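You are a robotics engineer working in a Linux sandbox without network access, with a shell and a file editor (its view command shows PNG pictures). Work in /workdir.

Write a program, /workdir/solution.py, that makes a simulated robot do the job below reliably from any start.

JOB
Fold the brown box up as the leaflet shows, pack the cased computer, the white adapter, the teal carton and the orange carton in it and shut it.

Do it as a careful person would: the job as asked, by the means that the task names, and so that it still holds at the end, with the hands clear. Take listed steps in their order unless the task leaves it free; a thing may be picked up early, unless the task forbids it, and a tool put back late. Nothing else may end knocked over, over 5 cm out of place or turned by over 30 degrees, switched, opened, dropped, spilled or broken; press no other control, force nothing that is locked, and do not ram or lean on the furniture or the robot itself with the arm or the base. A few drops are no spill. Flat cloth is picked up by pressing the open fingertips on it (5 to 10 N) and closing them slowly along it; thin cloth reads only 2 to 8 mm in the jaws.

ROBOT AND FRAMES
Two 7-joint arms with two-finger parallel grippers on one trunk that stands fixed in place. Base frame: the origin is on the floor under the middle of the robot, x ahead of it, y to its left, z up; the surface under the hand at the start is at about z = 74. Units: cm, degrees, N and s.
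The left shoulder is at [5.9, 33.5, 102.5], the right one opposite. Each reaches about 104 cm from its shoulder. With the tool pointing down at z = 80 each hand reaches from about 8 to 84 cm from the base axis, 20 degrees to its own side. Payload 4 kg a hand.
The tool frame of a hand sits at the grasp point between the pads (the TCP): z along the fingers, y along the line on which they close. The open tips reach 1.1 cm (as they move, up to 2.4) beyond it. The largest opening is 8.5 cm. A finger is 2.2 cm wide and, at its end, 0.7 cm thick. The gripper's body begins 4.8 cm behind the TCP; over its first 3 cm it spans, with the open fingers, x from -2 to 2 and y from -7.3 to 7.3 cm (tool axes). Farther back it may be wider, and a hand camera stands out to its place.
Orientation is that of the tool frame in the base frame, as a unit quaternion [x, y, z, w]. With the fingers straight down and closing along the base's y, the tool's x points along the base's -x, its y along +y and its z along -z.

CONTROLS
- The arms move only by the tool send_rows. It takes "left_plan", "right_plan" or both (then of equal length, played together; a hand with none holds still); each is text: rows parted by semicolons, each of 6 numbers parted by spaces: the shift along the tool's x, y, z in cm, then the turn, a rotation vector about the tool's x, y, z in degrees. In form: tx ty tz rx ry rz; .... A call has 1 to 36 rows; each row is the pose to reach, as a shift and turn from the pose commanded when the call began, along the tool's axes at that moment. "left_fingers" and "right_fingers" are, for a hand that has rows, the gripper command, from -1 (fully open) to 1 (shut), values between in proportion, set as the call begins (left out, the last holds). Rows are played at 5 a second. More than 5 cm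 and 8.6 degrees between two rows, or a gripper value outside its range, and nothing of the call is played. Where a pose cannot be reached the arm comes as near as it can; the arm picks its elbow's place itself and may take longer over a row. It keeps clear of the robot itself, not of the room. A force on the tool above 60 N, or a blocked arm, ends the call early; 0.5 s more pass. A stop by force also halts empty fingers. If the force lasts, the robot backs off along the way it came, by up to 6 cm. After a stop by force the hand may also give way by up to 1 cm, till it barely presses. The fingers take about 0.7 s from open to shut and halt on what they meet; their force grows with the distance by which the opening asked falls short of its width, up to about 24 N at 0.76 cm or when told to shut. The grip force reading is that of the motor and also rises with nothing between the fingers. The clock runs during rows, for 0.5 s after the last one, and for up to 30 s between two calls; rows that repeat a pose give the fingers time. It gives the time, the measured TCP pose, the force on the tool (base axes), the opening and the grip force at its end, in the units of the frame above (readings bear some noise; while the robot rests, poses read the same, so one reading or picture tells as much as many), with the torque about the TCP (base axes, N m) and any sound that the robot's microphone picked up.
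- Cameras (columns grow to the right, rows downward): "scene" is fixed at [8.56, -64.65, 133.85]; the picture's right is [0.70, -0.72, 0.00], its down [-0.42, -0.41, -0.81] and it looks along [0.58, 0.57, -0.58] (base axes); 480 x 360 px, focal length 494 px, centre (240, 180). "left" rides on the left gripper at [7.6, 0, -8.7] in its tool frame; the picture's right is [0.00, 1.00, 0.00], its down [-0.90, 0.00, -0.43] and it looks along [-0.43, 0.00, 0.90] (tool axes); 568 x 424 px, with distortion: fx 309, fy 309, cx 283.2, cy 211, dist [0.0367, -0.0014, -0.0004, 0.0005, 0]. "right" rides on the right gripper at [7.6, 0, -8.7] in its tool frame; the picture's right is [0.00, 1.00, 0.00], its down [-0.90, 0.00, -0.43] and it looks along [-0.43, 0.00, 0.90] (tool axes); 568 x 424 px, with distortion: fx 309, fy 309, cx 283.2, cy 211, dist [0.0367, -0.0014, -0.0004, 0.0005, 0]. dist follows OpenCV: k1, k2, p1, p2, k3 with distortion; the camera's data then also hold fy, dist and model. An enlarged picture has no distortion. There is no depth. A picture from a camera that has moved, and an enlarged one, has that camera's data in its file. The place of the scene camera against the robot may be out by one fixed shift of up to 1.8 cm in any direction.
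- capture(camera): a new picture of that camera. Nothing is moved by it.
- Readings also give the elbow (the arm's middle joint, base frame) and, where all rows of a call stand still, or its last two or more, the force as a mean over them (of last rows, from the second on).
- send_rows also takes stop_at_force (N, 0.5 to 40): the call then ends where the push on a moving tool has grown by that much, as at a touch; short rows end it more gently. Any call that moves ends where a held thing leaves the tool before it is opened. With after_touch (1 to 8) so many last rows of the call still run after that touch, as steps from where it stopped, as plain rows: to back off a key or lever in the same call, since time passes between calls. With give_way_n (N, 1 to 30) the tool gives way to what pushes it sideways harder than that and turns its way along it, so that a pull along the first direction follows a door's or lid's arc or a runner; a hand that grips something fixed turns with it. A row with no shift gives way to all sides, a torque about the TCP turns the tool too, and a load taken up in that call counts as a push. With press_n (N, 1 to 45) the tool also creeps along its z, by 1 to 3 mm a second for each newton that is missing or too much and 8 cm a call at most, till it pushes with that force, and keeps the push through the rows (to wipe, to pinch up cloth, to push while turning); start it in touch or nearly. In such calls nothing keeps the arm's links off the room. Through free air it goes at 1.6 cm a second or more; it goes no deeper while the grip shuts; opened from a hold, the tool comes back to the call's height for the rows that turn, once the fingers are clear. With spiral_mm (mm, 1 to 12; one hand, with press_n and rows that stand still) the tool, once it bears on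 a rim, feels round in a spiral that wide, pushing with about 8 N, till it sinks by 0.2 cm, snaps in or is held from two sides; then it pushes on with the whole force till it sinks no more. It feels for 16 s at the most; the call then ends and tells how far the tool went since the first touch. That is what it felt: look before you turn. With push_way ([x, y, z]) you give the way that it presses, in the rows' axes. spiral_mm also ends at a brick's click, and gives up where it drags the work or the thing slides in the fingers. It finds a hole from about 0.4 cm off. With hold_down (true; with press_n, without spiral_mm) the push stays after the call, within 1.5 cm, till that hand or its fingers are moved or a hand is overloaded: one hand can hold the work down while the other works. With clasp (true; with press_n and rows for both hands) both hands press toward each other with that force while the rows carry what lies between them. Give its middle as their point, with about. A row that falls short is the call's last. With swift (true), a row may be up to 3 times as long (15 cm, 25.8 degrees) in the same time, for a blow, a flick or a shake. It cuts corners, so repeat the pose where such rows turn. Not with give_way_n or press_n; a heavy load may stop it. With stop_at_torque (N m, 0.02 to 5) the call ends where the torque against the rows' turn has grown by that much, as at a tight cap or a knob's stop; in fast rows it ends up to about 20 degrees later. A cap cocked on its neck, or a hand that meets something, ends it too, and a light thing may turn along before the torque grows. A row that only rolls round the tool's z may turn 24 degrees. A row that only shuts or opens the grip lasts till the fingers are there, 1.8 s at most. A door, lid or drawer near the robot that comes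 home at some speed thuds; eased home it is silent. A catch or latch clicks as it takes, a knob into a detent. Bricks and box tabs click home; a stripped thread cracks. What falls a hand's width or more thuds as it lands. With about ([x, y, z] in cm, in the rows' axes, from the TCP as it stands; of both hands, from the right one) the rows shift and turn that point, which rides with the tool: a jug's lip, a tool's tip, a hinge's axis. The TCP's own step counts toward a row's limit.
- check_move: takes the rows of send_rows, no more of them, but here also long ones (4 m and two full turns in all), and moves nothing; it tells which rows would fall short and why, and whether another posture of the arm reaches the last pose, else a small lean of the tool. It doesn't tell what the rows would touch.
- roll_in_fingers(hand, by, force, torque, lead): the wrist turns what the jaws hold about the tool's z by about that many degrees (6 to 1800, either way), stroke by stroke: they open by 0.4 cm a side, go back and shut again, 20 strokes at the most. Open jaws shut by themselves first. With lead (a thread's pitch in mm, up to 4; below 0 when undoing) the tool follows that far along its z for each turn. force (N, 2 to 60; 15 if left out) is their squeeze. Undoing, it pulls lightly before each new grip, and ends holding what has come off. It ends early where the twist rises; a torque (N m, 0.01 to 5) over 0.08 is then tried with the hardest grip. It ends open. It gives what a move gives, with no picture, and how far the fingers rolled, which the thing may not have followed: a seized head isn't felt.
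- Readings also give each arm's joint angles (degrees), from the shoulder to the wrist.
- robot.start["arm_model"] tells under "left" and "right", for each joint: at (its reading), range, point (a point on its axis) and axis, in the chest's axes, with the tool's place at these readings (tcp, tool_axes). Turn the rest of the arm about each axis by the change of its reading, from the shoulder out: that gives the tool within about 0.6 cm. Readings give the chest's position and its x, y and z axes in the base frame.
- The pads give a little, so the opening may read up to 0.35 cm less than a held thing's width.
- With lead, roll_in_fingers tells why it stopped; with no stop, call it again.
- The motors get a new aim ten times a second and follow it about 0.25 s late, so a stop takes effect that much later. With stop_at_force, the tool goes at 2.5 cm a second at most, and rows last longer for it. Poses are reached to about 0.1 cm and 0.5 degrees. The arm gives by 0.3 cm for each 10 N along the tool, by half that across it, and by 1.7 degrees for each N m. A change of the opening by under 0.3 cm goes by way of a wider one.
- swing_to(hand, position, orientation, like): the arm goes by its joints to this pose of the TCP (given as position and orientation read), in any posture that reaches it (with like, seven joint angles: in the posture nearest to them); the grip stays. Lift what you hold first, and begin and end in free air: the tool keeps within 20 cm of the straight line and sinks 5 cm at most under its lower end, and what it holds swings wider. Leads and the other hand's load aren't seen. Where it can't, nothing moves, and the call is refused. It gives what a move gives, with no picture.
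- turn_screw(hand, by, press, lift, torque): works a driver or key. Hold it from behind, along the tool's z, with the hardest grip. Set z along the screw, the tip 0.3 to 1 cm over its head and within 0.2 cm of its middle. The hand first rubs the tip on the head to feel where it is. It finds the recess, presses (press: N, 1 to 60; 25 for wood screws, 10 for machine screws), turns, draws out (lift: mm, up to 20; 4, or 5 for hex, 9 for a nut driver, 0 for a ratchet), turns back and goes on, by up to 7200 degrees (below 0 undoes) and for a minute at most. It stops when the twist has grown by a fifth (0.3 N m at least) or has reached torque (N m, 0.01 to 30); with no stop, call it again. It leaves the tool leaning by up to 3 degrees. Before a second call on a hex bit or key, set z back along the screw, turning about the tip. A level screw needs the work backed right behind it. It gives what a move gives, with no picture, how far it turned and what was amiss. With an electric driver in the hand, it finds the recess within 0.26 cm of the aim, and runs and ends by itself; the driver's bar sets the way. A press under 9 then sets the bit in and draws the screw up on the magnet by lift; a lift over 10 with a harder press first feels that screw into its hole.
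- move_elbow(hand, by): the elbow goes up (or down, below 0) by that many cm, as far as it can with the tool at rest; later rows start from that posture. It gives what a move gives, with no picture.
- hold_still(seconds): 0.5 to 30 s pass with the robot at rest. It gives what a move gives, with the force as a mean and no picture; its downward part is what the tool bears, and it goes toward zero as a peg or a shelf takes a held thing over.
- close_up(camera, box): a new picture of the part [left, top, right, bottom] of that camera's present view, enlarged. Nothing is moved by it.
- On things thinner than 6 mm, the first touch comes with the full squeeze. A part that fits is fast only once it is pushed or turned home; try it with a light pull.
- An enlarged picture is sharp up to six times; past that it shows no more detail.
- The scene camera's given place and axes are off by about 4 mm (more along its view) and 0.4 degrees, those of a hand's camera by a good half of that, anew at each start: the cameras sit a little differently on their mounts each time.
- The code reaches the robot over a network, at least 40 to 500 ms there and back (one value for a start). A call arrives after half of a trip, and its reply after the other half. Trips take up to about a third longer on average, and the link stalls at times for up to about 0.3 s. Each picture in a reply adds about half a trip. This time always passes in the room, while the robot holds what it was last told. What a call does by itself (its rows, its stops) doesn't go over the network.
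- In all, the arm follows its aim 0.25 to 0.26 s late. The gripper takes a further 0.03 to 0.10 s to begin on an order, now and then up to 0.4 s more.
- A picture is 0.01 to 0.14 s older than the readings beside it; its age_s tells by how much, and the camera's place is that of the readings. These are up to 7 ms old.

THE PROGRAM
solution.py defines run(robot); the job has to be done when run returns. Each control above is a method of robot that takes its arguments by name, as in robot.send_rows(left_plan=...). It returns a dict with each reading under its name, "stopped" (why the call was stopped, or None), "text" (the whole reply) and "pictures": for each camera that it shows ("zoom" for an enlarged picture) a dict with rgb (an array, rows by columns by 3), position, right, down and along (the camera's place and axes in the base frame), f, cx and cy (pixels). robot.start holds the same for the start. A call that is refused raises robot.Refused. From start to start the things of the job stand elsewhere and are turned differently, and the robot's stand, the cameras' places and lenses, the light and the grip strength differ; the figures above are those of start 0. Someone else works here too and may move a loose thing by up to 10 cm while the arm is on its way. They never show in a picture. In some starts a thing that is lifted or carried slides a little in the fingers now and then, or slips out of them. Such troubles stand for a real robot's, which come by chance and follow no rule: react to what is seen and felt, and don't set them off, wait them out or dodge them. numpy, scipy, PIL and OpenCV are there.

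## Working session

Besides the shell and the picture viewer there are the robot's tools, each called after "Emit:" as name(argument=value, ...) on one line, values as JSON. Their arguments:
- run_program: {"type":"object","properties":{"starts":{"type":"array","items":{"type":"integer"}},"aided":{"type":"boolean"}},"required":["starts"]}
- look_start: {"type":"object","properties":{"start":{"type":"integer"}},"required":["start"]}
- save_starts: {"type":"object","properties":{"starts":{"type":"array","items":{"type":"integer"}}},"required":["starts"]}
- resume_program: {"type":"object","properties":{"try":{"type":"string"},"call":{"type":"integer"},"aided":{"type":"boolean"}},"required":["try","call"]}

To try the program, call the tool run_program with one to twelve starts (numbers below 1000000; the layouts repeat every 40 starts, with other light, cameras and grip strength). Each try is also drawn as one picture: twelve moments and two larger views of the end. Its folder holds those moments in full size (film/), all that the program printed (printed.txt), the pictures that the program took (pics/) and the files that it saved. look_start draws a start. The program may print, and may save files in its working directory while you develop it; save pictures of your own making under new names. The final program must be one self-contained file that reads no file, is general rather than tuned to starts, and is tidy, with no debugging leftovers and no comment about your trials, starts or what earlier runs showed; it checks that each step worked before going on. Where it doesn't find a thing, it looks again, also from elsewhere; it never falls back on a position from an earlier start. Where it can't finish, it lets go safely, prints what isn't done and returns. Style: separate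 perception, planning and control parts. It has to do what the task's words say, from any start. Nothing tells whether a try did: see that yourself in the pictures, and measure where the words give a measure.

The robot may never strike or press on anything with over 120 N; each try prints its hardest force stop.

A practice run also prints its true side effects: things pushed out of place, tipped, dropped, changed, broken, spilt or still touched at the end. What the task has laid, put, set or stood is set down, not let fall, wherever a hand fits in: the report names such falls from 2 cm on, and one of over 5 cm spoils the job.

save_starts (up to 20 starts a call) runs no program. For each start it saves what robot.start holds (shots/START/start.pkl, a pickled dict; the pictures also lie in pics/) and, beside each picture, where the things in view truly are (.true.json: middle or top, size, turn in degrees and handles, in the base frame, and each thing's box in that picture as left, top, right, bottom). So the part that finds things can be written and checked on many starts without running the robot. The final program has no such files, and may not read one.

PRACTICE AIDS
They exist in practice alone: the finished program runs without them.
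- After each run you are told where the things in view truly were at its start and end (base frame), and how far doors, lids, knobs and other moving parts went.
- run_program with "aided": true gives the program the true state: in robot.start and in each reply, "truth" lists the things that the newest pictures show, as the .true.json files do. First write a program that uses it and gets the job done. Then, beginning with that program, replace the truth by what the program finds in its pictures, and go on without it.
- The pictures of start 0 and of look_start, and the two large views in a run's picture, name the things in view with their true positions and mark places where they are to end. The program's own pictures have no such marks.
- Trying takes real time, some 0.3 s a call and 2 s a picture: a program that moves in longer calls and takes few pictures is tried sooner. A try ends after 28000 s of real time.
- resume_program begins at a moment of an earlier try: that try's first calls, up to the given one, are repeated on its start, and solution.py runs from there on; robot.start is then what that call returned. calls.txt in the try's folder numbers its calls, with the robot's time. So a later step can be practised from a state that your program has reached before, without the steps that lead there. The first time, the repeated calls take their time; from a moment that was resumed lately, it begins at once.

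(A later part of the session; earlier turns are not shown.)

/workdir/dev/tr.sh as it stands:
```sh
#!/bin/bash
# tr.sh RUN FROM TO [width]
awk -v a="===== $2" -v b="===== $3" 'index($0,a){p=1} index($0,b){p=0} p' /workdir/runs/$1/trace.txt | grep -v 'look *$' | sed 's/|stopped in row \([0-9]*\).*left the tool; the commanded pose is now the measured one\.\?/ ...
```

```bash
cd /workdir; cat src/z_dbg.py; for r in 9 33 38; do echo "#### $r"; head -40 runs/055_start$r/trace.txt | cut -c1-220; done
```

```text
# ---------------- development only ----------------
import inspect, pickle, base64, traceback
np.set_printoptions(precision=1, suppress=True, linewidth=250)
_D = dict(n=0, T={}, seen={}, job=None, log=[])
_AB={'right side':'RS','left side':'LS','right front ear':'RFE','left front ear':'LFE','right back ear':'RBE','left back ear':'LBE','front wall':'FW','wall top':'WT','inner wall':'IW','back wall':'BW','lid':'LID','right lid wing':'RW','left lid wing':'LW','lid flap':'LF'}
_STD=('clock','position','orientation','ft_force','torque','opening','grasp_force','joint angles','elbow','z of','axes','mean force','pressing with','stops so far')
def _log(*a):
    with open('trace.txt','a') as f: f.write(' '.join(str(x) for x in a)+'\n')
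def _where():
    st=[f.function for f in inspect.stack(0)][::-1]
    st=[x for x in st[st.index('run')+1:] if x not in ('run','play','call','_call','move','_where','<listcomp>','go','w','<genexpr>','_w')]
    return '.'.join(st[-3:])
def _truebox():
    b=_D['T'].get('brown box'); return b and Frame(*b['centre'][:2],b['yaw'])
def _note(o):
    t=o.get('truth'); out=[]
    if not t: return ''
    if isinstance(t,dict): t=t.get('things',t)
    for x in t:
        n=x['name']; _D['T'][n]=x; k=_AB.get(n[10:])
        if k and abs(x['now']-_D['seen'].get(k,0))>1.9: out.append(f"{k}{x['now']:.0f}"); _D['seen'][k]=x['now']
        if n=='brown box' or n in [i.name for i in ITEMS]:
            v=np.array([*x['centre'],x['yaw']%360/5,x.get('tilt',0)/5])
            if np.abs(v-_D['seen'].get(n,0)).max()>0.25: out.append(f"{n.split()[1 if n[0] in 'bcw' else 0][:4]}{x['centre']}{x['yaw']:.0f}t{x.get('tilt')}".replace(' ','')); _D['seen'][n]=v
    return ' '.join(out)
_call0=Rig.call
def _call(self,name,**k):
    _D['n']+=1
    try: o=_call0(self,name,**k)
    except Trouble as e: _log(_D['n'],_where(),e); raise
    ch=_note(o); B=_D['job'].box or ROOM; s=''
    if name!='capture':
        for h in HANDS:
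            if h+'_plan' in k or k.get('hand')==h:
                if h in self.holding: s+=f' {h[0]}hold{self.force(h)[2]:.0f}'; continue
                s+=f" {h[0].upper()} {B.local(self.point(h))} F{np.round(self.force(h)@B.axes).astype(int)} o{self.opening(h):.2f}"
                q=np.array(o[h+'_joint angles'])
                if (np.abs(q)>np.array([75,120,110,140,165,110,165])).any() or min(q[1],q[5])<3: s+=f' Q{np.round(q).astype(int)}'
        for l in o['text'].split('\n'):
            if not any(l.split(':')[0].endswith(w) for w in _STD): s+=' |'+l[:160]
    if name!='capture' or ch: _log(_D['n'],f"t{self.reply['clock']:.0f}",_where(),' '.join(s.split()).replace('[ ','['),ch)
    for fn,cam in SNAP.items():
        if name=='send_rows' and fn in _where(): _call(self,'capture',camera=cam)
    return o
Rig.call=_call
def _wrap(name,show):
    f0=globals()[name]
    def w(*a,**k):
        r=f0(*a,**k); _log('   ',name,show(r,*a,**k)); return r
    globals()[name]=w
def _f2(v): return ' '.join(f'{x:.2f}' for x in v)
def _showbox(r,views,frame,shape,*a,**k):
    if r is None: return 'NONE'
    E=[card_edges(v,r,shape,3) for v in views]; t=_truebox()
    return f"{_f2(r.state)} moved {_f2(frame.offset_to(r))} n {sum(len(e.points) for e in E)}/{sum(e.expected for e in E)}"+(f" ERR {_f2(t.offset_to(r))}" if t else '')
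def _showitem(r,view,item,*a,**k):
    t=_D['T'].get(item.name)
    if r.frame is None: return item.name+' none'
    return f"{item.name} {r.score:.2f} {_f2(r.frame.state)}"+(f" ERR {_f2([*(r.frame.origin[:2]-t['centre'][:2]),wrap(r.frame.yaw-t['yaw'],180)])}" if t else '')
_wrap('fit_box',_showbox); _wrap('find_item',_showitem); _wrap('card_share',lambda r,*a:f'{r:.2f}')
_wrap('folding_place',lambda r,mat,p:f'{r.state} {np.array(mat)}')
_init0=Job.__init__
def _init(self,robot):
    _init0(self,robot); _D['job']=self; _log(_note(robot.start))
    if RESUME:
        d=min((pickle.loads(base64.b64decode(r)) for r in RESUME),key=lambda d:sum(np.linalg.norm(d['aim'][h][0]-self.rig.pose(h)[0]) for h in HANDS)); _D['n']=d['n']; self.mat=Mat(*d['mat']); self.box=Frame(*d['box'])
        self.shape=globals()[d['shape']]; self.places={ITEMS[i]:Frame(*v) for i,v in d['places'].items()}; self.rig.holding=set(d['holding']); self.pin=d.get('pin')
        for h in HANDS: c=self.rig.cameras[h]; c.gain,c.mount=np.float32(d['cam'][h][0]),np.array(d['cam'][h][1]); self.rig.aim[h]=tuple(np.array(x) for x in d['aim'][h])
Job.__init__=_init
STEPS=['line_up','fold_sides','fold_ears','raise_front','lock_front','pack','centre_tray','fold_back','fold_wings','raise_lid','shut']
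def _stage(name):
    f0=getattr(Job,name)
    def _w(self):
        if not STEPS.index(FIRST)<=STEPS.index(name)<=STEPS.index(LAST): return
        if self.box:
            d=dict(n=_D['n'],mat=[float(v) for v in self.mat],box=self.box.state.tolist(),shape=[k for k,v in globals().items() if v is self.shape][0],places={ITEMS.index(i):p.state.tolist() for i,p in self.places.items()},holding=list(self.rig.holding),pin=self.pin,
                cam={h:(c.gain.tolist(),c.mount.tolist()) for h,c in self.rig.cameras.items()},aim={h:[x.tolist() for x in self.rig.aim[h]] for h in HANDS})
            open(f'state_{name}.txt','w').write(f"{_D['n']} "+base64.b64encode(pickle.dumps(d)).decode())
        _log('=====',name,*[np.round(self.rig.reply[h+'_joint angles']).astype(int) for h in HANDS])
        try: return f0(self)
        except Trouble as e: _log('TROUBLE',e); raise
        except Exception: _log(traceback.format_exc()); raise
    setattr(Job,name,_w)
for _n in STEPS: _stage(_n)
#### 9
box[55.4,-25.4,74.1]146t0 comp[68.4,3.2,75.3]153t0 adap[58.4,0.9,75.2]131t0 teal[81.2,9.0,75.2]11t0 oran[63.1,15.2,75.1]-98t0
===== line_up [  5  18 -30  82   9  82 145] [-45  39 -87  93  39  86 135]
1 t11 line_up.overview.swing L [42.1 12. 38.6] F[0 0 0] o8.50 Q[-5 -7 -48 102 22 58 -51] 
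2 t20 line_up.overview.swing R [42.1 -22. 38.6] F[0 -1 0] o8.50 Q[29 -15 -2 111 21 55 -39] 
3 t22 line_up.overview L [42.1 12. 38.7] F[0 0 0] o0.03 Q[-5 -8 -48 103 21 57 -52] R [42.1 -22. 38.6] F[0 0 0] o0.00 Q[29 -15 -2 111 21 55 -40] 
    fit_box 55.74 -25.32 146.55 moved 0.14 0.18 -0.45 n 396/535 ERR 0.34 0.08 0.55
6 t25 line_up.survey L [26.8 -27.7 34.6] F[-1 -1 0] o8.50 
    find_item cased computer 0.81 68.60 3.29 153.20 ERR 0.20 0.09 0.20
    find_item white adapter 0.78 58.50 0.74 130.00 ERR 0.10 -0.16 -1.00
    find_item teal carton 0.79 81.45 8.99 11.60 ERR 0.25 -0.01 0.60
    find_item orange carton 0.76 63.25 15.24 81.60 ERR 0.15 0.04 -0.40
8 t31 line_up.survey L [34.2 -48.5 25.9] F[0 1 -1] o8.50 
    folding_place [ 50.  -23.4 180. ] [ 44.5  80.5  28.5 -54. ]
9 t39 line_up L [9.1 -5.4 1.6] F[-1 0 -1] o0.03 R [-1.7 13.7 1.2] F[-1 0 0] o0.00 box[56.4,-25.8,74.2]148t0
10 t40 line_up L [9.1 -5.5 6.9] F[0 0 0] o0.03 R [-1.7 13.6 6.4] F[1 -1 0] o0.00 
11 t44 line_up.overview L [32. -23.6 38.6] F[1 0 0] o0.03 Q[28 -6 -20 104 28 60 -58] R [13.2 4.7 38.6] F[1 0 0] o0.00 Q[32 -15 0 111 22 56 -41] 
    fit_box 56.81 -25.66 147.61 moved 0.51 -0.16 0.61 n 414/539 ERR 0.41 0.14 -0.39
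14 t53 line_up L [10.3 -5.3 6.9] F[0 0 1] o0.03 R [-0.5 13.9 6.5] F[0 0 0] o0.00 
15 t56 line_up.overview L [32.6 -23.9 38.6] F[1 -1 1] o0.03 Q[30 -6 -18 103 27 60 -58] R [14.3 4.9 38.6] F[1 0 0] o0.00 Q[36 -15 2 111 24 56 -42] 
    fit_box 57.00 -25.58 148.58 moved -0.00 -0.08 1.58 n 407/528 ERR 0.40 0.02 -0.42
18 t66 line_up L [10.7 -5.1 6.9] F[0 0 0] o0.03 R [-0.1 13.9 6.5] F[1 1 0] o0.00 box[56.7,-25.6,74.2]149t0
19 t69 line_up.overview L [32.3 -24.3 38.6] F[1 0 1] o0.03 Q[33 -6 -16 103 28 60 -58] R [14.5 4.7 38.7] F[0 0 0] o0.00 Q[35 -15 2 111 23 56 -42] 
    fit_box 57.10 -25.51 149.10 moved 0.10 -0.01 2.10 n 405/523 ERR 0.40 0.09 0.10
22 t78 line_up L [10.8 -5.2 6.8] F[0 -1 0] o0.03 R [-0. 14. 6.5] F[0 0 -1] o0.00 box[56.2,-25.2,74.2]151t0
23 t81 line_up.overview L [32.2 -24.6 38.7] F[0 0 1] o0.03 Q[36 -6 -13 104 28 60 -59] R [14.7 4.7 38.7] F[1 0 1] o0.00 Q[34 -15 0 111 23 56 -41] 
    fit_box 56.56 -25.17 151.24 moved 0.26 0.33 1.24 n 407/526 ERR 0.36 0.03 0.24
26 t90 line_up L [10.8 -5.2 6.8] F[-1 0 0] o0.03 R [-0.1 13.9 6.5] F[-1 0 0] o0.00 
27 t94 line_up.overview L [30.7 -25.7 38.6] F[1 0 0] o0.03 Q[39 -6 -10 104 29 61 -60] R [14.3 4.1 38.7] F[0 0 1] o0.00 Q[37 -15 3 111 24 56 -43] 
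    fit_box 56.40 -25.01 152.19 moved 0.10 0.49 2.19 n 407/524 ERR 0.40 0.09 0.19
30 t103 line_up L [10.9 -5.1 6.9] F[0 0 0] o0.03 R [0. 13.9 6.4] F[0 0 -1] o0.00 box[55.5,-24.7,74.2]154t0
31 t106 line_up.overview L [30. -26. 38.7] F[1 0 0] o0.03 Q[45 -6 -6 104 30 61 -60] R [14. 4.1 38.6] F[1 1 1] o0.00 Q[37 -15 3 111 24 56 -43] 
    fit_box 55.91 -24.62 154.40 moved 0.31 0.18 1.40 n 398/526 ERR 0.41 0.08 0.40
34 t115 line_up L [10.7 -5.2 6.8] F[0 0 0] o0.03 R [-0. 14. 6.5] F[1 0 0] o0.00 
35 t118 line_up.overview L [28.3 -27. 38.6] F[1 0 1] o0.03 Q[48 -6 -2 104 30 61 -60] R [13.6 3.6 38.7] F[0 0 1] o0.00 Q[39 -15 4 111 24 56 -43] 
    fit_box 55.91 -24.64 154.69 moved 0.31 0.16 1.69 n 404/531 ERR 0.41 0.06 -0.31
38 t128 line_up L [10.8 -5.1 6.7] F[0 -1 -1] o0.03 R [0.1 13.9 6.5] F[0 0 0] o0.00 
39 t131 line_up.overview L [28.2 -27.2 38.7] F[1 0 1] o0.03 Q[55 -6 4 104 30 62 -61] R [13.6 3.5 38.7] F[0 0 1] o0.00 Q[36 -15 2 111 24 56 -43] 
    fit_box 55.67 -24.43 155.51 moved 0.77 0.37 -0.49 n 396/523 ERR 0.37 0.07 0.51
TROUBLE the blank could not be lined up
42 t134 let_go.release.grip R [13.3 3.4 38.6] F[0 0 0] o1.47 Q[36 -15 2 111 23 56 -43] 
#### 33
box[61.7,-18.8,74.1]169t0 comp[79.9,-1.7,75.3]-63t0 adap[62.0,1.2,75.2]-9t0 teal[75.9,12.3,75.2]144t0 oran[63.0,9.9,75.1]173t0
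===== line_up [ -5  17 -39  88  11  79 146] [-26  32 -64  84  29  82 141]
1 t11 line_up.overview.swing L [42.1 12. 38.6] F[1 0 2] o8.50 Q[-5 -7 -48 102 22 58 -52] 
2 t21 line_up.overview.swing R [42.1 -22. 38.6] F[0 1 0] o8.50 Q[28 -15 -3 111 20 55 -39] 
3 t22 line_up.overview L [42.1 11.9 38.6] F[0 0 0] o0.00 Q[-5 -7 -48 103 21 57 -51] R [42.1 -21.9 38.7] F[0 0 0] o0.01 Q[28 -15 -3 111 20 55 -39] 
    fit_box 61.78 -19.10 168.83 moved -0.12 0.10 0.83 n 538/561 ERR 0.08 -0.30 -0.17
6 t26 line_up.survey L [11.9 -19. 34.9] F[0 0 0] o8.50 
    find_item cased computer 0.78 79.80 -1.98 117.60 ERR -0.10 -0.28 0.60
    find_item white adapter 0.81 61.93 0.84 171.60 ERR -0.07 -0.36 0.60
    find_item teal carton 0.74 75.85 11.97 144.00 ERR -0.05 -0.33 0.00
    find_item orange carton 0.72 63.00 9.59 172.40 ERR 0.00 -0.31 -0.60
8 t32 line_up.survey L [17.8 -50.4 25.9] F[0 0 0] o8.50 
    folding_place [ 55.  -27.5 180. ] [ 49.5  85.   18.  -64. ]
9 t40 line_up L [7.3 2.9 4.4] F[0 1 0] o0.01 R [2.7 24.2 3.6] F[1 -1 1] o0.01 box[58.3,-25.4,74.2]170t0
10 t41 line_up L [7.4 2.8 6.9] F[0 1 0] o0.01 R [2.8 24.3 6.4] F[0 -1 0] o0.01 
11 t45 line_up.overview L [25.5 -26.6 38.3] F[0 -1 0] o0.01 Q[10 -6 -36 104 24 58 -55] R [18.7 6.9 38.7] F[0 -1 1] o0.01 Q[17 -16 -10 111 16 54 -34] 
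    fit_box 58.32 -25.58 169.75 moved -0.08 -0.08 1.75 n 385/515 ERR 0.02 -0.18 -0.25
14 t53 line_up L [6. -4.1 6.7] F[0 0 0] o0.01 R [0.9 16.9 6.2] F[1 0 0] o0.01 box[56.8,-27.3,74.2]172t0
15 t56 line_up.overview L [22.3 -34. 38.6] F[0 -1 1] o0.01 Q[13 -6 -33 103 26 59 -56] R [16.6 -0.5 38.7] F[1 0 0] o0.01 Q[13 -16 -13 111 14 53 -32] 
    fit_box 56.77 -27.49 172.28 moved 0.47 0.11 1.28 n 341/510 ERR -0.03 -0.19 0.28
18 t64 line_up L [3.8 -7.3 6.9] F[0 -1 0] o0.01 R [-0. 14.1 6.4] F[0 -1 1] o0.01 
19 t67 line_up.overview L [19.8 -37.1 38.5] F[1 -1 1] o0.01 Q[12 -6 -33 103 25 59 -55] R [15.1 -3.3 38.6] F[1 0 0] o0.01 Q[15 -15 -11 111 15 53 -33] 
    fit_box 56.73 -27.51 172.41 moved 0.43 0.09 1.41 n 341/510 ERR -0.07 -0.21 0.41
22 t74 line_up L [3.9 -7.4 6.7] F[0 0 0] o0.01 R [0.2 13.7 6.5] F[1 0 -1] o0.01 
23 t78 line_up.overview L [19.8 -37.2 38.4] F[0 0 0] o0.01 Q[14 -6 -32 104 25 58 -56] R [15.3 -3.3 38.6] F[1 0 0] o0.01 Q[18 -16 -10 111 16 54 -34] 
    fit_box 56.55 -27.36 173.37 moved 0.25 0.24 2.37 n 341/509 ERR -0.05 -0.16 0.37
26 t85 line_up L [3.3 -7.4 6.8] F[0 0 0] o0.01 R [0.1 13.9 6.2] F[0 -1 -1] o0.01 
27 t88 line_up.overview L [18.9 -37.3 38.7] F[1 -1 1] o0.01 Q[14 -6 -32 103 25 59 -55] R [15.2 -3.6 38.7] F[1 0 1] o0.01 Q[22 -16 -7 111 18 54 -36] 
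    fit_box 56.63 -27.63 173.42 moved 0.33 -0.03 -0.58 n 342/511 ERR -0.07 -0.23 0.42
30 t96 line_up L [3.6 -7.7 6.7] F[0 0 -1] o0.01 R [0. 13.7 6.3] F[0 1 0] o0.01 
31 t100 line_up.overview L [18.8 -37.6 38.7] F[0 0 0] o0.01 Q[14 -6 -32 103 25 59 -55] R [15.2 -3.9 38.6] F[0 0 0] o0.01 Q[24 -15 -6 111 19 55 -37] 
    fit_box 56.62 -27.49 173.43 moved 0.32 0.11 -0.57 n 343/513 ERR -0.08 -0.19 0.43
34 t108 line_up L [3.6 -7.4 6.9] F[0 1 -2] o0.01 R [0.2 14. 6.5] F[-1 -1 0] o0.01 box[56.5,-27.3,74.2]173t0
35 t111 line_up.overview L [19.1 -37.3 38.5] F[0 0 1] o0.01 Q[14 -6 -32 104 25 58 -56] R [15.1 -3.8 38.4] F[0 0 1] o0.01 Q[28 -15 -3 112 21 54 -39] 
    fit_box 56.43 -27.51 173.35 moved 0.13 0.09 2.35 n 340/510 ERR -0.07 -0.21 0.35
38 t118 line_up L [3.2 -7.8 6.9] F[0 0 -1] o0.01 R [-0. 14. 6.4] F[0 1 -1] o0.01 
39 t121 line_up.overview L [18.9 -37.9 38.4] F[0 0 1] o0.01 Q[14 -6 -31 104 25 58 -54] R [14.9 -3.7 38.7] F[1 0 0] o0.01 Q[32 -15 0 111 21 56 -40] 
    fit_box 56.45 -27.47 173.28 moved 0.15 0.13 2.28 n 335/509 ERR -0.05 -0.17 0.28
TROUBLE the blank could not be lined up
42 t124 let_go.release.grip R [14.9 -3.7 38.7] F[0 0 0] o1.48 Q[32 -15 0 111 21 56 -40] 
#### 38
box[64.1,-21.9,74.1]162t0 comp[74.1,-2.3,75.3]-23t0 adap[52.0,0.6,75.2]-24t0 teal[62.4,8.4,75.2]10t0 oran[74.1,9.3,75.1]151t0
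===== line_up [ -1  33 -38  79  20  75 142] [  29   27   51   88  -22   75 -156]
1 t10 line_up.overview.swing L [42.2 12. 38.6] F[0 0 1] o8.50 Q[-6 -7 -49 103 21 57 -51] 
2 t17 line_up.overview.swing R [42.1 -22. 38.6] F[0 0 0] o8.50 Q[30 -15 -2 111 21 55 -39] 
3 t19 line_up.overview L [42. 12. 38.7] F[0 0 0] o0.01 Q[-6 -7 -49 102 21 58 -51] R [42.1 -22. 38.7] F[0 0 0] o0.02 Q[30 -15 -1 111 21 55 -40] 
    fit_box 63.78 -21.71 161.59 moved 0.48 0.29 -0.41 n 525/551 ERR -0.32 0.19 -0.41
6 t22 line_up.survey L [21.9 -17.7 34.6] F[-1 1 0] o8.50 
    find_item cased computer 0.80 73.75 -2.21 157.20 ERR -0.35 0.09 0.20
    find_item white adapter 0.79 51.75 0.64 155.60 ERR -0.25 0.04 -0.40
    find_item teal carton 0.70 62.20 8.47 10.00 ERR -0.20 0.07 0.00
    find_item orange carton 0.76 73.88 9.47 151.60 ERR -0.22 0.17 0.60
8 t28 line_up.survey L [27. -49.8 25.9] F[0 0 0] o8.50 
    folding_place [ 50.  -26.8 180. ] [ 44.5  79.5  18.  -63.5]
9 t36 line_up L [11.5 -0.2 4.1] F[-1 0 0] o0.00 R [5.8 21. 3.8] F[1 -1 1] o0.02 box[56.9,-25.3,74.2]166t0
10 t37 line_up L [11.5 -0.3 6.6] F[2 -1 -1] o0.00 R [5.9 21. 6.5] F[1 -1 1] o0.02 
11 t40 line_up.overview L [31.3 -25.2 38.6] F[0 0 1] o0.00 Q[18 -6 -29 103 26 60 -56] R [20.5 7.2 38.6] F[1 0 1] o0.02 Q[19 -15 -9 111 17 54 -35] 
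    fit_box 56.73 -25.21 165.62 moved -0.27 -0.41 0.62 n 442/518 ERR -0.17 0.09 -0.38
14 t49 line_up L [11.5 -2.9 6.7] F[0 0 -1] o0.00 R [3.9 17.6 6.4] F[0 0 0] o0.02 box[51.4,-26.9,74.2]172t0
15 t52 line_up.overview L [23.4 -32.4 38.6] F[0 0 1] o0.00 Q[24 -5 -23 103 27 60 -57] R [15. 0.6 38.6] F[1 0 1] o0.02 Q[14 -16 -13 111 15 54 -33] 
    fit_box 51.19 -26.87 172.39 moved 0.49 0.03 1.39 n 290/503 ERR -0.21 0.03 0.39
18 t59 line_up L [3.2 -7.7 6.6] F[1 0 0] o0.00 R [-0.9 13.9 6.4] F[-1 -1 -1] o0.02 box[51.5,-27.0,74.2]174t0
19 t62 line_up.overview L [14.3 -37.3 38.7] F[0 -1 0] o0.00 Q[24 -6 -23 103 27 60 -57] R [9.5 -3.7 38.7] F[0 0 0] o0.02 Q[18 -15 -10 111 17 54 -35] 
    fit_box 51.37 -26.86 173.83 moved 0.67 0.04 -0.17 n 293/504 ERR -0.13 0.14 -0.17
22 t69 line_up L [3.1 -7.7 6.8] F[-1 0 1] o0.00 R [-0.2 14. 6.4] F[1 0 0] o0.02 
23 t72 line_up.overview L [13.6 -37.6 38.6] F[0 -1 0] o0.00 Q[25 -6 -23 103 27 60 -58] R [9.7 -3.8 38.7] F[0 0 1] o0.02 Q[21 -15 -7 111 17 54 -35] 
    fit_box 51.15 -26.79 174.97 moved 0.45 0.11 0.97 n 315/508 ERR -0.15 0.11 -0.03
26 t79 line_up L [2.7 -7.8 6.7] F[1 0 0] o0.00 R [0. 14. 6.3] F[1 0 0] o0.02 box[51.1,-26.9,74.2]175t0
27 t82 line_up.overview L [12.5 -37.9 38.6] F[1 -1 1] o0.00 Q[28 -6 -20 103 27 60 -57] R [9.5 -3.9 38.6] F[1 0 0] o0.02 Q[23 -15 -7 111 18 54 -37] 
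    fit_box 50.95 -26.84 175.50 moved 0.25 0.06 1.50 n 325/504 ERR -0.15 0.06 0.50
30 t90 line_up L [2.2 -7.8 6.6] F[0 0 0] o0.00 R [-0.2 13.9 6.4] F[0 1 0] o0.02 
31 t93 line_up.overview L [11.9 -38. 38.7] F[0 0 0] o0.00 Q[26 -5 -21 103 27 60 -57] R [9.2 -4.1 38.5] F[0 0 0] o0.02 Q[23 -15 -6 111 18 54 -36] 
    fit_box 50.90 -26.79 176.08 moved 0.20 0.11 2.08 n 332/515 ERR -0.20 0.11 0.08
34 t100 line_up L [2.1 -7.8 6.7] F[1 1 0] o0.00 R [0. 14. 6.4] F[0 0 0] o0.02 box[50.8,-27.0,74.2]176t0
35 t103 line_up.overview L [11.6 -38.1 38.6] F[0 0 1] o0.00 Q[27 -6 -21 103 27 60 -58] R [9.1 -4.1 38.6] F[0 0 1] o0.02 Q[24 -15 -6 111 18 55 -37] 
    fit_box 50.66 -26.85 176.54 moved 0.66 0.05 -0.46 n 316/500 ERR -0.14 0.15 0.54
38 t109 line_up L [1.7 -8. 6.7] F[0 0 -1] o0.00 R [-0.1 14. 6.4] F[0 1 0] o0.02 
39 t112 line_up.overview L [11. -38.2 38.8] F[0 0 0] o0.00 Q[29 -5 -19 103 27 61 -57] R [8.8 -4.3 38.6] F[0 0 1] o0.02 Q[24 -15 -6 111 19 54 -37] 
    fit_box 50.74 -26.89 176.95 moved 0.74 0.01 -0.05 n 330/507 ERR -0.16 0.11 -0.05
TROUBLE the blank could not be lined up
42 t115 let_go.release.grip R [8.8 -4.3 38.6] F[0 0 0] o1.49 Q[24 -15 -5 111 19 54 -37] 
```

View /workdir/runs/055_start9/film.png

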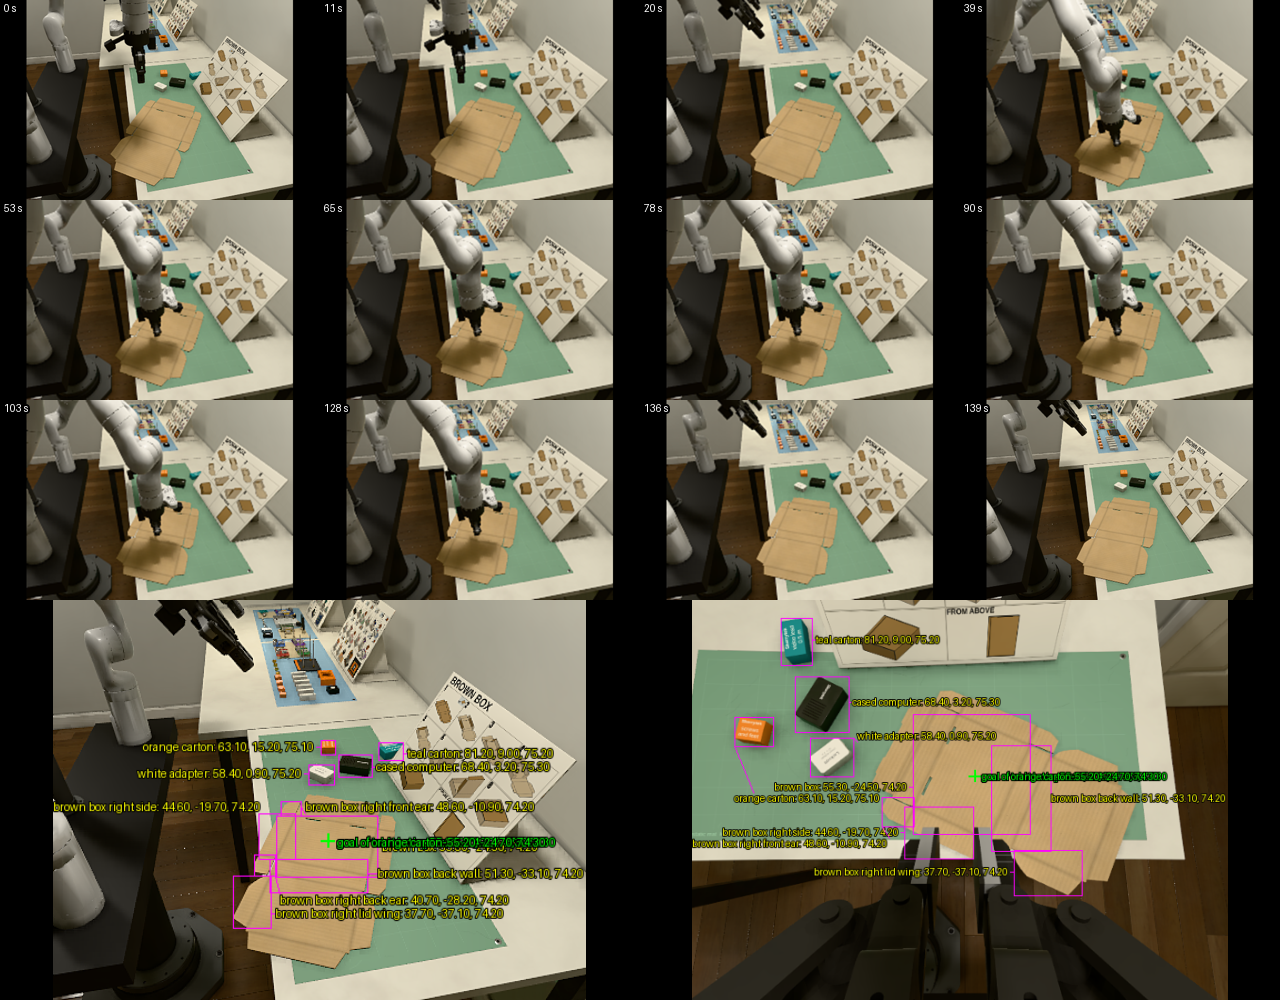

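```bash
cd /workdir; for r in 1 23 27; do echo "#### $r"; dev/tr.sh 055_start$r line_up fold_sides 200 | grep -E 'line_up L|folding_pl' ; done; ls dev; python3 - <<'E'
import json,glob
for s in range(40):
    t=json.load(open(sorted(glob.glob(f'shots/{s}/pics/*scene*.true.json')+glob.glob(f'shots/{s}/*scene*.true.json'))[0]))
    t=t.get('things',t) if isinstance(t,dict) else t
    for x in t:
        if x['name']=='brown box': print(s,x['centre'][:2],round(x['yaw']%360),end=' | ')
E
```

```text
#### 1
    folding_place [ 59.5 -23.8 180.0 ] [ 54.0   90.5  18.0  -64.0 ]
9 line_up L [2.2 -6.6 6.5] F[0 1 -1] o0.00 R [4.6 15.2 6.4] F[-1 0 0] o0.00 box[60.2,-23.8,74.2]-178t0
#### 23
    folding_place [ 60.0  -17.5 180.0 ] [ 54.5  90.5  38.0  -44.5]
11 line_up L [2.2 4.0 6.6] F[0 0 0] o0.00 R [0.8 25.7 6.4] F[0 0 0] o0.00 box[62.0,-10.4,74.2]176t0
15 line_up L [3.4 2.0 6.8] F[0 1 0] o0.00 R [1.0 23.8 6.3] F[0 -1 -1] o0.00 box[59.7,-18.5,74.2]179t0
#### 27
    folding_place [ 48.0  -21.2 180.0 ] [ 39.5  75.5  23.5 -59.0 ]
11 line_up L [4.5 -3.4 6.9] F[-1 0 0] o0.01 R [3.1 18.5 6.5] F[0 0 0] o0.01 box[48.1,-21.7,74.2]178t0
a.png
b.png
e.py
edges.py
last.sh
lib.py
lib0.py
m0.png
m1.png
m2.png
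m3.png
mk.sh
mont.py
mx.sh
run.py
st.py
tr.sh
util.py
x.py
x_old.py
0 [49.6, -11.1] 206 | 1 [62.1, -22.6] 184 | 2 [62.9, -23.7] 176 | 3 [53.5, -25.9] 184 | 4 [57.6, -3.6] 196 | 5 [60.9, -3.6] 175 | 6 [61.7, -20.5] 191 | 7 [50.0, -24.0] 159 | 8 [57.5, -6.6] 167 | 9 [55.4, -25.4] 146 | 10 [57.7, -18.7] 160 | 11 [55.3, -17.2] 174 | 12 [54.5, -11.2] 172 | 13 [58.9, -5.7] 140 | 14 [55.7, -3.7] 152 | 15 [54.1, -8.3] 192 | 16 [62.3, -7.2] 172 | 17 [56.3, -17.6] 196 | 18 [63.4, -27.0] 200 | 19 [49.9, -18.4] 182 | 20 [51.5, -9.8] 180 | 21 [52.3, -10.4] 168 | 22 [59.9, -16.6] 156 | 23 [63.8, -0.8] 174 | 24 [63.2, -3.9] 173 | 25 [62.0, -8.1] 205 | 26 [62.5, -21.0] 180 | 27 [50.8, -18.1] 177 | 28 [52.9, -17.8] 143 | 29 [55.8, -15.7] 156 | 30 [54.9, -13.9] 184 | 31 [54.7, -11.8] 168 | 32 [55.9, -18.6] 182 | 33 [61.7, -18.8] 169 | 34 [55.2, -11.9] 209 | 35 [62.5, -10.1] 179 | 36 [65.1, -24.5] 201 | 37 [51.6, -9.7] 189 | 38 [64.1, -21.9] 162 | 39 [50.8, -19.8] 201 | 
```

```bash
cd /workdir; dev/tr.sh 055_start27 raise_lid zzz 200; echo; dev/tr.sh 055_start1 fold_back zzz 170 | head -60
```

```text
===== raise_lid [  29   60  -22   79  -16   21 -113] [ -1   5 -12 131  16  21 -25]
TROUBLE the hands would meet
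370 let_go.release.grip lhold23 R [-6.5 -1.2 17.7] F[0 0 0] o1.48 
371 let_go.release.grip L [-1.0 4.4 1.0 ] F[1 0 1] o1.47 
372 let_go.<lambda>.lift R [-6.5 -1.2 20.0 ] F[1 1 0] o1.48 Q[-2 2 -13 128 11 26 -20] 
373 let_go.<lambda>.lift L [-1.6 4.5 17.9] F[-1 0 0] o1.47 box[49.1,-7.6,74.1]-179t0 comp[52.7,-9.4,75.6]1t0 adap[44.6,-10.5,75.5]-179t0 teal[44.6,-4.9,75.5]0t0 oran[53.1,-4.0,75.4]-179t0 LID6 BW5

===== fold_back [-14  41 -40  89  16  43 -25] [ 46  24  26 106   0  29 -25]
342 fold_back.hold_tray.hold L [-3.7 0.5 9.9] F[0 -1 0] o0.01 
343 hold.press.approach L [-3.7 0.6 4.7] F[0 0 0] o0.01 
344 hold_tray.hold.press L [-3.7 0.8 3.6] F[1 -2 8] o0.01 
345 hold_tray.hold.press L [-3.7 0.8 3.6] F[1 0 10] o0.01 
346 hold_tray.hold.press L [-3.7 0.8 3.6] F[3 -1 15] o0.01 
347 hold_tray.hold.press L [-3.7 0.8 3.6] F[1 0 15] o0.01 
348 hold_tray.hold.press L [-3.7 0.8 3.6] F[1 -1 17] o0.01 
349 fold_back.measure.view_box lhold17 R [4.2 12.0 17.9] F[0 0 0] o0.00 
    fit_box 60.50 -5.42 180.05 moved 0.01 -0.09 0.02 n 147/271 ERR 0.00 -0.32 0.05
351 fold_back lhold17 R [-0.1 25.0 6.3] F[0 -1 0] o8.50 
352 fold_back.catch.approach lhold17 R [-0.1 25.2 0.4] F[0 0 0] o8.50 
353 fold_back.catch lhold17 R [0.1 23.9 -0.8] F[1 2 0] o8.50 
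354 fold_back.catch lhold17 R [0.1 23.9 -0.8] F[0 5 0] o8.50 
355 fold_back.catch lhold17 R [0.1 21.1 9.1] F[0 0 0] o8.50 
356 fold_back lhold15 R [0.1 27.4 16.9] F[0 0 0] o8.50 
357 fold_back.measure.view_box lhold16 R [4.3 11.8 17.7] F[0 0 0] o0.03 
    fit_box 60.52 -5.41 180.08 moved 0.02 0.01 0.03 n 146/272 ERR 0.02 -0.31 0.08
359 fold_back lhold16 R [0.1 25.0 6.1] F[0 -1 0] o8.50 
360 fold_back.catch.approach lhold17 R [0.2 25.0 0.4] F[0 0 0] o8.50 
361 fold_back.catch lhold17 R [-0.0 24.0 -0.8] F[0 2 2] o8.50 
362 fold_back.catch lhold17 R [-0.0 23.9 -0.9] F[0 5 2] o8.50 
363 fold_back.catch lhold17 R [-0.0 23.9 -0.9] F[-1 5 1] o8.50 
364 fold_back.catch lhold17 R [0.0 21.2 9.0 ] F[-1 4 1] o8.50 LF2 LID17 BW14
365 fold_back lhold16 R [-0.2 19.5 13.8] F[0 0 0] o8.50 BW0
366 fold_back lhold17 R [-0.1 20.3 13.2] F[-1 0 0] o5.03 
367 fold_back.grip lhold17 R [-0.2 20.3 13.2] F[0 0 0] o0.00 
368 fold_back lhold16 R [-0.1 27.6 16.9] F[0 0 -1] o8.50 
369 fold_back.measure.view_box lhold16 R [4.0 12.0 17.6] F[0 0 0] o0.00 
    fit_box 60.52 -5.51 180.10 moved 0.00 -0.11 0.02 n 150/272 ERR 0.02 -0.41 0.10
371 fold_back lhold17 R [0.0 25.1 5.9] F[0 -1 0] o8.50 LID1
372 fold_back.catch.approach lhold17 R [0.0 25.2 0.1] F[0 0 0] o8.50 
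373 fold_back.catch lhold17 R [-0.1 23.9 -0.7] F[0 0 0] o8.50 
374 fold_back.catch lhold17 R [0.0 23.8 -0.6] F[0 4 0] o8.50 
375 fold_back.catch lhold17 R [0.0 23.8 -0.7] F[0 5 0] o8.50 
376 fold_back.catch lhold17 R [0.0 23.7 -0.7] F[1 6 0] o8.50 
377 fold_back.catch lhold17 R [-0.0 20.9 9.4] F[1 2 0] o8.50 LID18 BW15
378 fold_back lhold17 R [-0.0 19.4 14.1] F[-1 0 0] o8.50 BW0
379 fold_back lhold17 R [-0.0 20.2 13.6] F[0 -1 0] o5.01 
380 fold_back.grip lhold17 R [-0.0 20.1 13.6] F[0 0 0] o0.01 
381 fold_back lhold16 R [-0.1 27.5 17.2] F[0 1 0] o8.50 
TROUBLE the lid's flap could not be gripped
382 let_go.release.grip lhold17 R [-0.1 27.5 17.2] F[0 0 0] o8.50 
383 let_go.release.grip L [-3.7 0.5 3.7] F[0 0 1] o1.50 
384 let_go.<lambda>.lift R [-0.1 27.5 20.0 ] F[0 1 -1] o8.50 
385 let_go.<lambda>.lift L [-3.4 0.4 18.6] F[0 0 0] o1.50 comp[63.6,-7.1,75.6]1t0 teal[56.0,-2.6,75.5]-179t0
```

```bash
cd /workdir; ls pics | head -30; ls runs/001*/pics runs/002*/pics | head -30; nproc; free -g | head -2
```

```text
2
               total        used        free      shared  buff/cache   available
Mem:               3           0           3           0           0           3ls: cannot access 'runs/001*/pics': No such file or directory
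ls: cannot access 'runs/002*/pics': No such file or directory
```

```bash
cd /workdir; dev/tr.sh 055_start23 pack zzz 170 | grep -n -i -E 'oran' | head -40
```

```text
10:    find_item orange carton none
16:    find_item orange carton 0.66 62.32 23.09 100.40 ERR 0.12 -0.01 0.40
49:    find_item orange carton none
55:    find_item orange carton 0.66 62.32 23.08 100.80 ERR 0.12 -0.02 0.80
90:    find_item orange carton none
95:    find_item orange carton 0.66 62.32 23.10 100.00 ERR 0.12 -0.00 0.00
128:    find_item orange carton none
132:    find_item orange carton 0.66 62.28 23.08 100.80 ERR 0.08 -0.02 0.80
163:    find_item orange carton none
166:    find_item orange carton 0.66 62.32 23.08 100.80 ERR 0.12 -0.02 0.80
169:    find_item orange carton 0.73 62.17 22.98 100.00 ERR -0.03 -0.12 0.00
171:    find_item orange carton 0.73 62.20 22.98 100.00 ERR 0.00 -0.12 0.00
175:303 set_aside.set_down L [2.0 -13.9 4.6] F[0 1 0] o4.00 oran[59.0,-5.1,79.0]-80t1
181:    find_item orange carton 0.75 59.07 -5.06 99.60 ERR 0.07 -0.06 -0.40
183:    find_item orange carton none
190:    find_item orange carton none
193:    find_item orange carton 0.72 58.97 -4.94 100.40 ERR -0.03 0.06 0.40
196:    find_item orange carton 0.75 59.07 -5.07 99.60 ERR 0.07 -0.07 -0.40
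198:    find_item orange carton none
205:    find_item orange carton none
208:    find_item orange carton 0.71 59.00 -5.01 100.40 ERR 0.00 -0.01 0.40
238:    find_item orange carton none
241:    find_item orange carton 0.70 58.97 -5.00 100.80 ERR -0.03 0.00 0.80
244:    find_item orange carton 0.75 59.08 -5.07 99.60 ERR 0.08 -0.07 -0.40
246:    find_item orange carton none
253:    find_item orange carton none
256:    find_item orange carton 0.70 59.00 -4.98 100.80 ERR 0.00 0.02 0.80
286:    find_item orange carton none
290:    find_item orange carton 0.72 59.00 -4.96 100.40 ERR 0.00 0.04 0.40
328:    find_item orange carton none
332:    find_item orange carton 0.70 58.97 -5.02 100.00 ERR -0.03 -0.02 0.00
372:    find_item orange carton none
375:    find_item orange carton 0.72 59.00 -4.97 100.40 ERR 0.00 0.03 0.40
378:    find_item orange carton 0.75 59.03 -5.04 99.60 ERR 0.03 -0.04 -0.40
380:    find_item orange carton none
387:    find_item orange carton none
390:    find_item orange carton 0.73 58.97 -4.99 100.40 ERR -0.03 0.01 0.40
393:    find_item orange carton 0.75 59.07 -5.06 99.60 ERR 0.07 -0.06 -0.40
395:    find_item orange carton none
402:    find_item orange carton none
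```

```bash
cd /workdir; dev/tr.sh 055_start23 pack zzz 170 | sed -n 178,262p | grep -v find_item | cut -c1-150 | head -64; ls runs | head -20 | tr '\n' ' '; ls runs/055_start23/pics | head -5; ls start0/pics
```

```text
306 set_aside.set_down.lift L [2.1 -14.1 8.0 ] F[0 1 0] o4.87 
307 pack.park L [8.5 -52.7 25.8] F[0 1 0] o4.87 
308 pick.approach R [2.0 -14.2 7.5] F[0 0 0] o8.48 
310 pick.approach R [1.9 -14.0 4.1] F[0 0 -1] o8.48 
312 pack.check_tray.park R [4.4 10.1 18.1] F[0 0 0] o8.48 
313 check_tray.measure.view_box R [4.2 2.0 17.9] F[0 -1 0] o8.48 
    fit_box 60.32 -19.19 177.66 moved -0.05 -0.08 0.08 n 166/264 ERR 0.02 -0.19 -0.34
315 pack.park R [4.5 10.1 17.9] F[-1 0 1] o8.48 
316 pack.survey L [3.5 -41.1 34.6] F[0 0 1] o8.50 
318 pack.survey L [8.4 -52.8 26.0 ] F[1 0 0] o8.50 
319 pick.approach R [1.8 -14.1 7.9] F[0 0 -1] o8.48 
321 pick.approach R [1.9 -14.0 4.2] F[0 0 -1] o8.48 
323 pack.check_tray.park R [4.1 9.8 17.7] F[1 0 -1] o8.48 
324 check_tray.measure.view_box R [4.2 1.8 17.8] F[0 0 0] o8.48 
    fit_box 60.37 -19.11 177.61 moved 0.05 0.08 -0.04 n 153/250 ERR 0.07 -0.11 -0.39
326 pack.park R [4.3 9.9 17.6] F[0 0 0] o8.48 
327 pack.survey L [3.5 -41.0 34.3] F[0 0 0] o8.50 
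329 pack.survey L [8.4 -52.9 25.7] F[1 0 0] o8.50 
330 pick.approach R [-3.7 2.5 7.8] F[0 -1 0] o8.48 
332 pick.approach R [-3.9 2.4 4.2] F[0 0 -1] o8.48 
334 pack.pick R [-3.8 2.2 4.3] F[0 0 0] o6.39 
335 pack.pick R [-3.9 2.3 0.7] F[0 -1 1] o6.39 
336 pick.grip R [-3.9 2.3 0.7] F[1 0 0] o5.51 
337 set_aside.set_down R [-6.0 -16.1 5.8] F[0 -1 -2] o5.51 comp[66.9,-3.2,80.7]-3t0
338 set_aside.set_down R [-5.9 -15.8 0.4] F[-1 0 0] o5.51 |stopped in row 2 (right hand): the force on the tool changed by as much as was asked; the c
339 set_aside.set_down.grip R [-5.9 -15.8 0.4] F[0 0 0] o6.47 
340 set_aside.set_down.lift R [-6.0 -16.0 8.1] F[0 0 0] o6.47 
341 pick.approach R [-6.0 -15.8 7.6] F[0 0 0] o8.50 
343 pick.approach R [-5.8 -15.8 4.1] F[0 0 -1] o8.50 
345 pack.pick R [-5.9 -15.8 4.0 ] F[1 0 1] o8.04 
346 pack.pick R [-5.9 -16.0 0.5] F[-1 1 1] o8.04 
347 pick.grip R [-5.9 -16.0 0.6] F[0 0 0] o5.40 
348 pack.set_down R [-3.5 1.9 5.8] F[0 0 -2] o5.40 comp[63.7,-21.1,80.5]-2t0
349 pack.set_down R [-3.7 2.1 0.9] F[-1 -1 -1] o5.40 |stopped in row 2 (right hand): the force on the tool changed by as much as was asked; the comman
350 set_down.grip R [-3.6 2.2 1.0 ] F[0 0 0] o6.28 
351 set_down.lift R [-3.5 2.3 8.2] F[0 -1 0] o6.28 
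352 pack.check_tray.park R [4.5 9.8 17.6] F[0 0 0] o6.28 
353 check_tray.measure.view_box R [4.4 1.8 17.5] F[0 0 0] o8.50 
    fit_box 60.37 -19.10 177.54 moved -0.00 0.01 -0.07 n 130/226 ERR 0.07 -0.10 -0.46
355 pack.park R [4.3 9.9 17.5] F[0 0 0] o8.50 
356 pack.survey L [3.3 -41.0 34.4] F[0 1 0] o8.50 
358 pack.survey L [8.6 -52.8 25.6] F[0 0 1] o8.50 
359 pick.approach R [2.0 -14.1 7.3] F[0 0 -1] o8.50 
361 pick.approach R [1.9 -14.0 4.3] F[0 0 -1] o8.50 
363 pack.check_tray.park R [4.3 9.9 17.8] F[1 0 -1] o8.50 
364 check_tray.measure.view_box R [4.5 2.0 17.8] F[0 0 0] o8.50 
    fit_box 60.36 -19.12 177.56 moved -0.01 -0.02 0.02 n 153/250 ERR 0.06 -0.12 -0.44
366 pack.park R [4.5 9.9 17.6] F[-1 0 0] o8.50 
367 pack.survey L [3.4 -41.0 34.5] F[-1 1 0] o8.50 
369 pack.survey L [8.3 -52.9 25.6] F[0 0 0] o8.50 
370 pick.approach R [-3.7 2.3 7.7] F[0 0 0] o8.50 
372 pick.approach R [-3.6 2.2 4.4] F[0 0 -1] o8.50 
374 pack.pick R [-3.7 2.3 4.2] F[0 -1 0] o6.43 
003_start0 004_start27 005_start27 006_start11 006_start27 006_start30 007_start11 007_start27 007_start30 008_start27 008_start30 009_start27 009_start30 010_start27 011_start27 012_start20 013_start27 014_start27 014_start36 015_start11 000_left.json
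000_left.png
000_right.json
000_right.png
000_scene.json
000_left.json
000_left.png
000_right.json
000_right.png
000_scene.json
000_scene.png
```

```bash
cd /workdir; dev/tr.sh 055_start23 pack zzz 170 | sed -n 178,262p | grep -n 'find_item' | cut -c1-120 | head -24; ls runs/055_start23/pics/*.png | wc -l; grep -n capture runs/055_start23/calls.txt | sed -n 44,60p; sed -n '/^def find_item/,$p' src/b_see.py; sed -n '/^class Camera/,/^def find_mat/p' src/b_see.py
```

```text
4:    find_item orange carton 0.75 59.07 -5.06 99.60 ERR 0.07 -0.06 -0.40
6:    find_item orange carton none
10:    find_item cased computer 0.63 64.12 -21.65 -3.20 ERR 0.12 -0.15 -0.20
11:    find_item white adapter 0.85 55.51 -22.12 -2.00 ERR 0.11 -0.02 0.00
12:    find_item teal carton 0.78 56.64 -16.34 -2.40 ERR 0.14 -0.14 -0.40
13:    find_item orange carton none
16:    find_item orange carton 0.72 58.97 -4.94 100.40 ERR -0.03 0.06 0.40
19:    find_item orange carton 0.75 59.07 -5.07 99.60 ERR 0.07 -0.07 -0.40
21:    find_item orange carton none
25:    find_item cased computer none
26:    find_item white adapter 0.84 55.54 -22.14 -1.60 ERR 0.14 -0.04 0.40
27:    find_item teal carton 0.78 56.62 -16.32 -1.60 ERR 0.12 -0.12 0.40
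28:    find_item orange carton none
31:    find_item orange carton 0.71 59.00 -5.01 100.40 ERR 0.00 -0.01 0.40
34:    find_item cased computer 0.64 64.06 -21.62 -2.80 ERR 0.06 -0.12 0.20
36:    find_item cased computer 0.65 64.09 -21.59 -3.20 ERR 0.09 -0.09 -0.20
45:    find_item cased computer 0.71 66.84 -3.55 -3.20 ERR -0.06 -0.05 -0.20
47:    find_item cased computer 0.70 66.89 -3.55 -3.60 ERR -0.01 -0.05 -0.60
58:    find_item cased computer 0.66 64.04 -21.50 -2.40 ERR 0.14 -0.10 -0.40
59:    find_item white adapter 0.84 55.54 -22.13 -1.60 ERR 0.14 -0.03 0.40
60:    find_item teal carton 0.78 56.62 -16.35 -2.00 ERR 0.12 -0.15 0.00
61:    find_item orange carton none
64:    find_item orange carton 0.70 58.97 -5.00 100.80 ERR -0.03 0.00 0.80
67:    find_item orange carton 0.75 59.08 -5.07 99.60 ERR 0.08 -0.07 -0.40
123
269:269 676.4 s capture
279:279 702.0 s capture
281:281 704.6 s capture
291:291 728.2 s capture
294:294 733.8 s capture
297:297 741.3 s capture
299:299 744.0 s capture
309:309 768.7 s capture
311:311 771.3 s capture
314:314 776.8 s capture
317:317 782.4 s capture
320:320 789.0 s capture
322:322 791.6 s capture
325:325 798.7 s capture
328:328 804.3 s capture
331:331 810.0 s capture
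333:333 812.6 s capture
def find_item(view, item, x_range, y_range, floor=0.0):
    """The likeliest place of the thing within these bounds, and how well it fits (0 if nowhere)."""
    plan = Plan(np.add(x_range, (-6, 6)), np.add(y_range, (-6, 6)), floor + item.size[2], 0.25)
    tone, pixels = plan.picture(view)
    seen = view.clear_of_fingers(pixels)
    coloured = np.any([has_colour(tone, colour) for colour in item.colours], 0) & seen
    logs = np.log(cv2.GaussianBlur(tone, (0, 0), 0.8) + 0.08)
    slopes = np.gradient(logs, axis=(0, 1))
    half = np.array(item.size[:2]) / 2
    best, yaws = np.zeros(seen.shape), np.zeros(seen.shape)
    for yaw in range(0, 180, 10):
        top = plan.stencil([block(half[0] - 0.2, 0.2 - half[1], half[1] - 0.2)], yaw, 6)
        fill = correlate(coloured, top / top.sum())
        sides = []
        for axis in (0, 1):
            way = level(yaw + 90 * axis)
            slope = np.linalg.norm(slopes[0] * way[0] + slopes[1] * way[1], axis=-1)
            slope = np.where(seen, slope / (slope + 0.1), 0.15)
            strip = block(0.2, -0.7 * half[1 - axis], 0.7 * half[1 - axis]) + X * half[axis]
            for sign in (1, -1):
                side = plan.stencil([strip * sign], yaw + 90 * axis, 6)
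                sides.append(correlate(slope, side / side.sum()))
        score = np.clip((fill - 0.4) / 0.3, 0, 1) * (np.mean(sides, 0) + np.min(sides, 0)) / 2
        yaws[score > best] = yaw
        best = np.maximum(best, score)
    margin = int(6 / plan.cell)
    inner = np.s_[margin:-margin, margin:-margin]
    place = np.unravel_index(best[inner].argmax(), best[inner].shape)
    if best[inner][place] < 0.22:
        return Sighting(None, 0.0)
    rough = plan.points[inner][place]
    return max((fit_item(view, item, Frame(rough[0], rough[1], yaws[inner][place] + quarter), floor)
                for quarter in (0, 90)), key=lambda sighting: sighting.score)
class Camera:
    """What has been learned of one hand's camera: its colour cast and its error of mounting."""

    def __init__(self):
        self.gain = None
        self.mount = np.zeros(6)     # a shift and a turn, in the camera's own axes

    def balance(self, rgb):
        if self.gain is None:
            red, green, blue = np.moveaxis(rgb, -1, 0)
            mat = (green > 1.12 * red) & (green < 1.9 * red) & (green > 1.03 * blue) & (green > 50)
            if mat.mean() < 0.02:
                return rgb / 150
            self.gain = MAT_TONE / np.median(rgb[mat], 0)
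        return rgb * self.gain


class View:
    """One picture, and the mapping from the room into it."""

    def __init__(self, picture, camera):
        self.camera = camera
        self.tone = camera.balance(cv2.GaussianBlur(picture['rgb'].astype(np.float32), (0, 0), 0.7))
        self.position = np.array(picture['position'], float)
        self.axes = np.array([picture[key] for key in ('right', 'down', 'along')], float).T
        self.focal = np.array([picture['f'], picture.get('fy') or picture['f']])
        self.centre = np.array([picture['cx'], picture['cy']])
        self.lens = np.zeros(5) if picture.get('dist') is None else picture['dist']

    def project(self, points, mount=None):
        mount = self.camera.mount if mount is None else mount
        seen = (points - self.position) @ self.axes - mount[:3]
        seen = seen @ Rotation.from_rotvec(np.radians(mount[3:])).as_matrix()
        x, y = (np.clip(seen[..., i] / np.maximum(seen[..., 2], 0.1), -3, 3) for i in (0, 1))
        k1, k2, p1, p2, k3 = self.lens
        r2 = np.minimum(x * x + y * y, 2)
        scale = 1 + r2 * (k1 + r2 * (k2 + r2 * k3))
        bent = (x * scale + 2 * p1 * x * y + p2 * (r2 + 2 * x * x),
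                y * scale + 2 * p2 * x * y + p1 * (r2 + 2 * y * y))
        return np.stack(bent, -1) * self.focal + self.centre

    def shows(self, pixels, margin=2):
        size = np.array(self.tone.shape[1::-1]) - 1
        return np.all((pixels >= margin) & (pixels <= size - margin), -1)

    def clear_of_fingers(self, pixels):
        mask = np.ones(self.tone.shape[:2], np.float32)
        for side in (1, -1):
            cv2.fillPoly(mask, [np.int32(OWN_FINGER * (side, 1) * self.focal + self.centre)], 0)
        return self.shows(pixels) & (sample(mask, pixels) > 0.5)


class Plan:
    """A level grid over a part of the table; its rows run along x and its columns along y."""

    def __init__(self, x_range, y_range, height, cell):
        self.cell = cell
        x, y = np.meshgrid(np.arange(*x_range, cell), np.arange(*y_range, cell), indexing='ij')
        self.points = np.stack([x, y, np.full_like(x, TABLE + height)], -1)

    def picture(self, view):
        """The colours that the view shows on the grid, and where in the picture they lie."""
        pixels = view.project(self.points)
        return sample(view.tone, pixels) * view.shows(pixels)[..., None], pixels

    def stencil(self, polygons, yaw, radius):
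        """The polygons, turned by `yaw`, as a mask around the middle of a square of cells."""
        half = int(radius / self.cell)
        mask = np.zeros((2 * half + 1,) * 2, np.uint8)
        for polygon in polygons:
            cells = (polygon @ turn(UP, yaw).T)[:, 1::-1] / self.cell + half
            cv2.fillConvexPoly(mask, cv2.convexHull(np.int32(np.round(cells * 16))), 1, shift=4)
        return mask.astype(np.float32)


def correlate(image, kernel):
    return cv2.filter2D(image.astype(np.float32), -1, kernel, borderType=cv2.BORDER_CONSTANT)


def find_mat(views):
```

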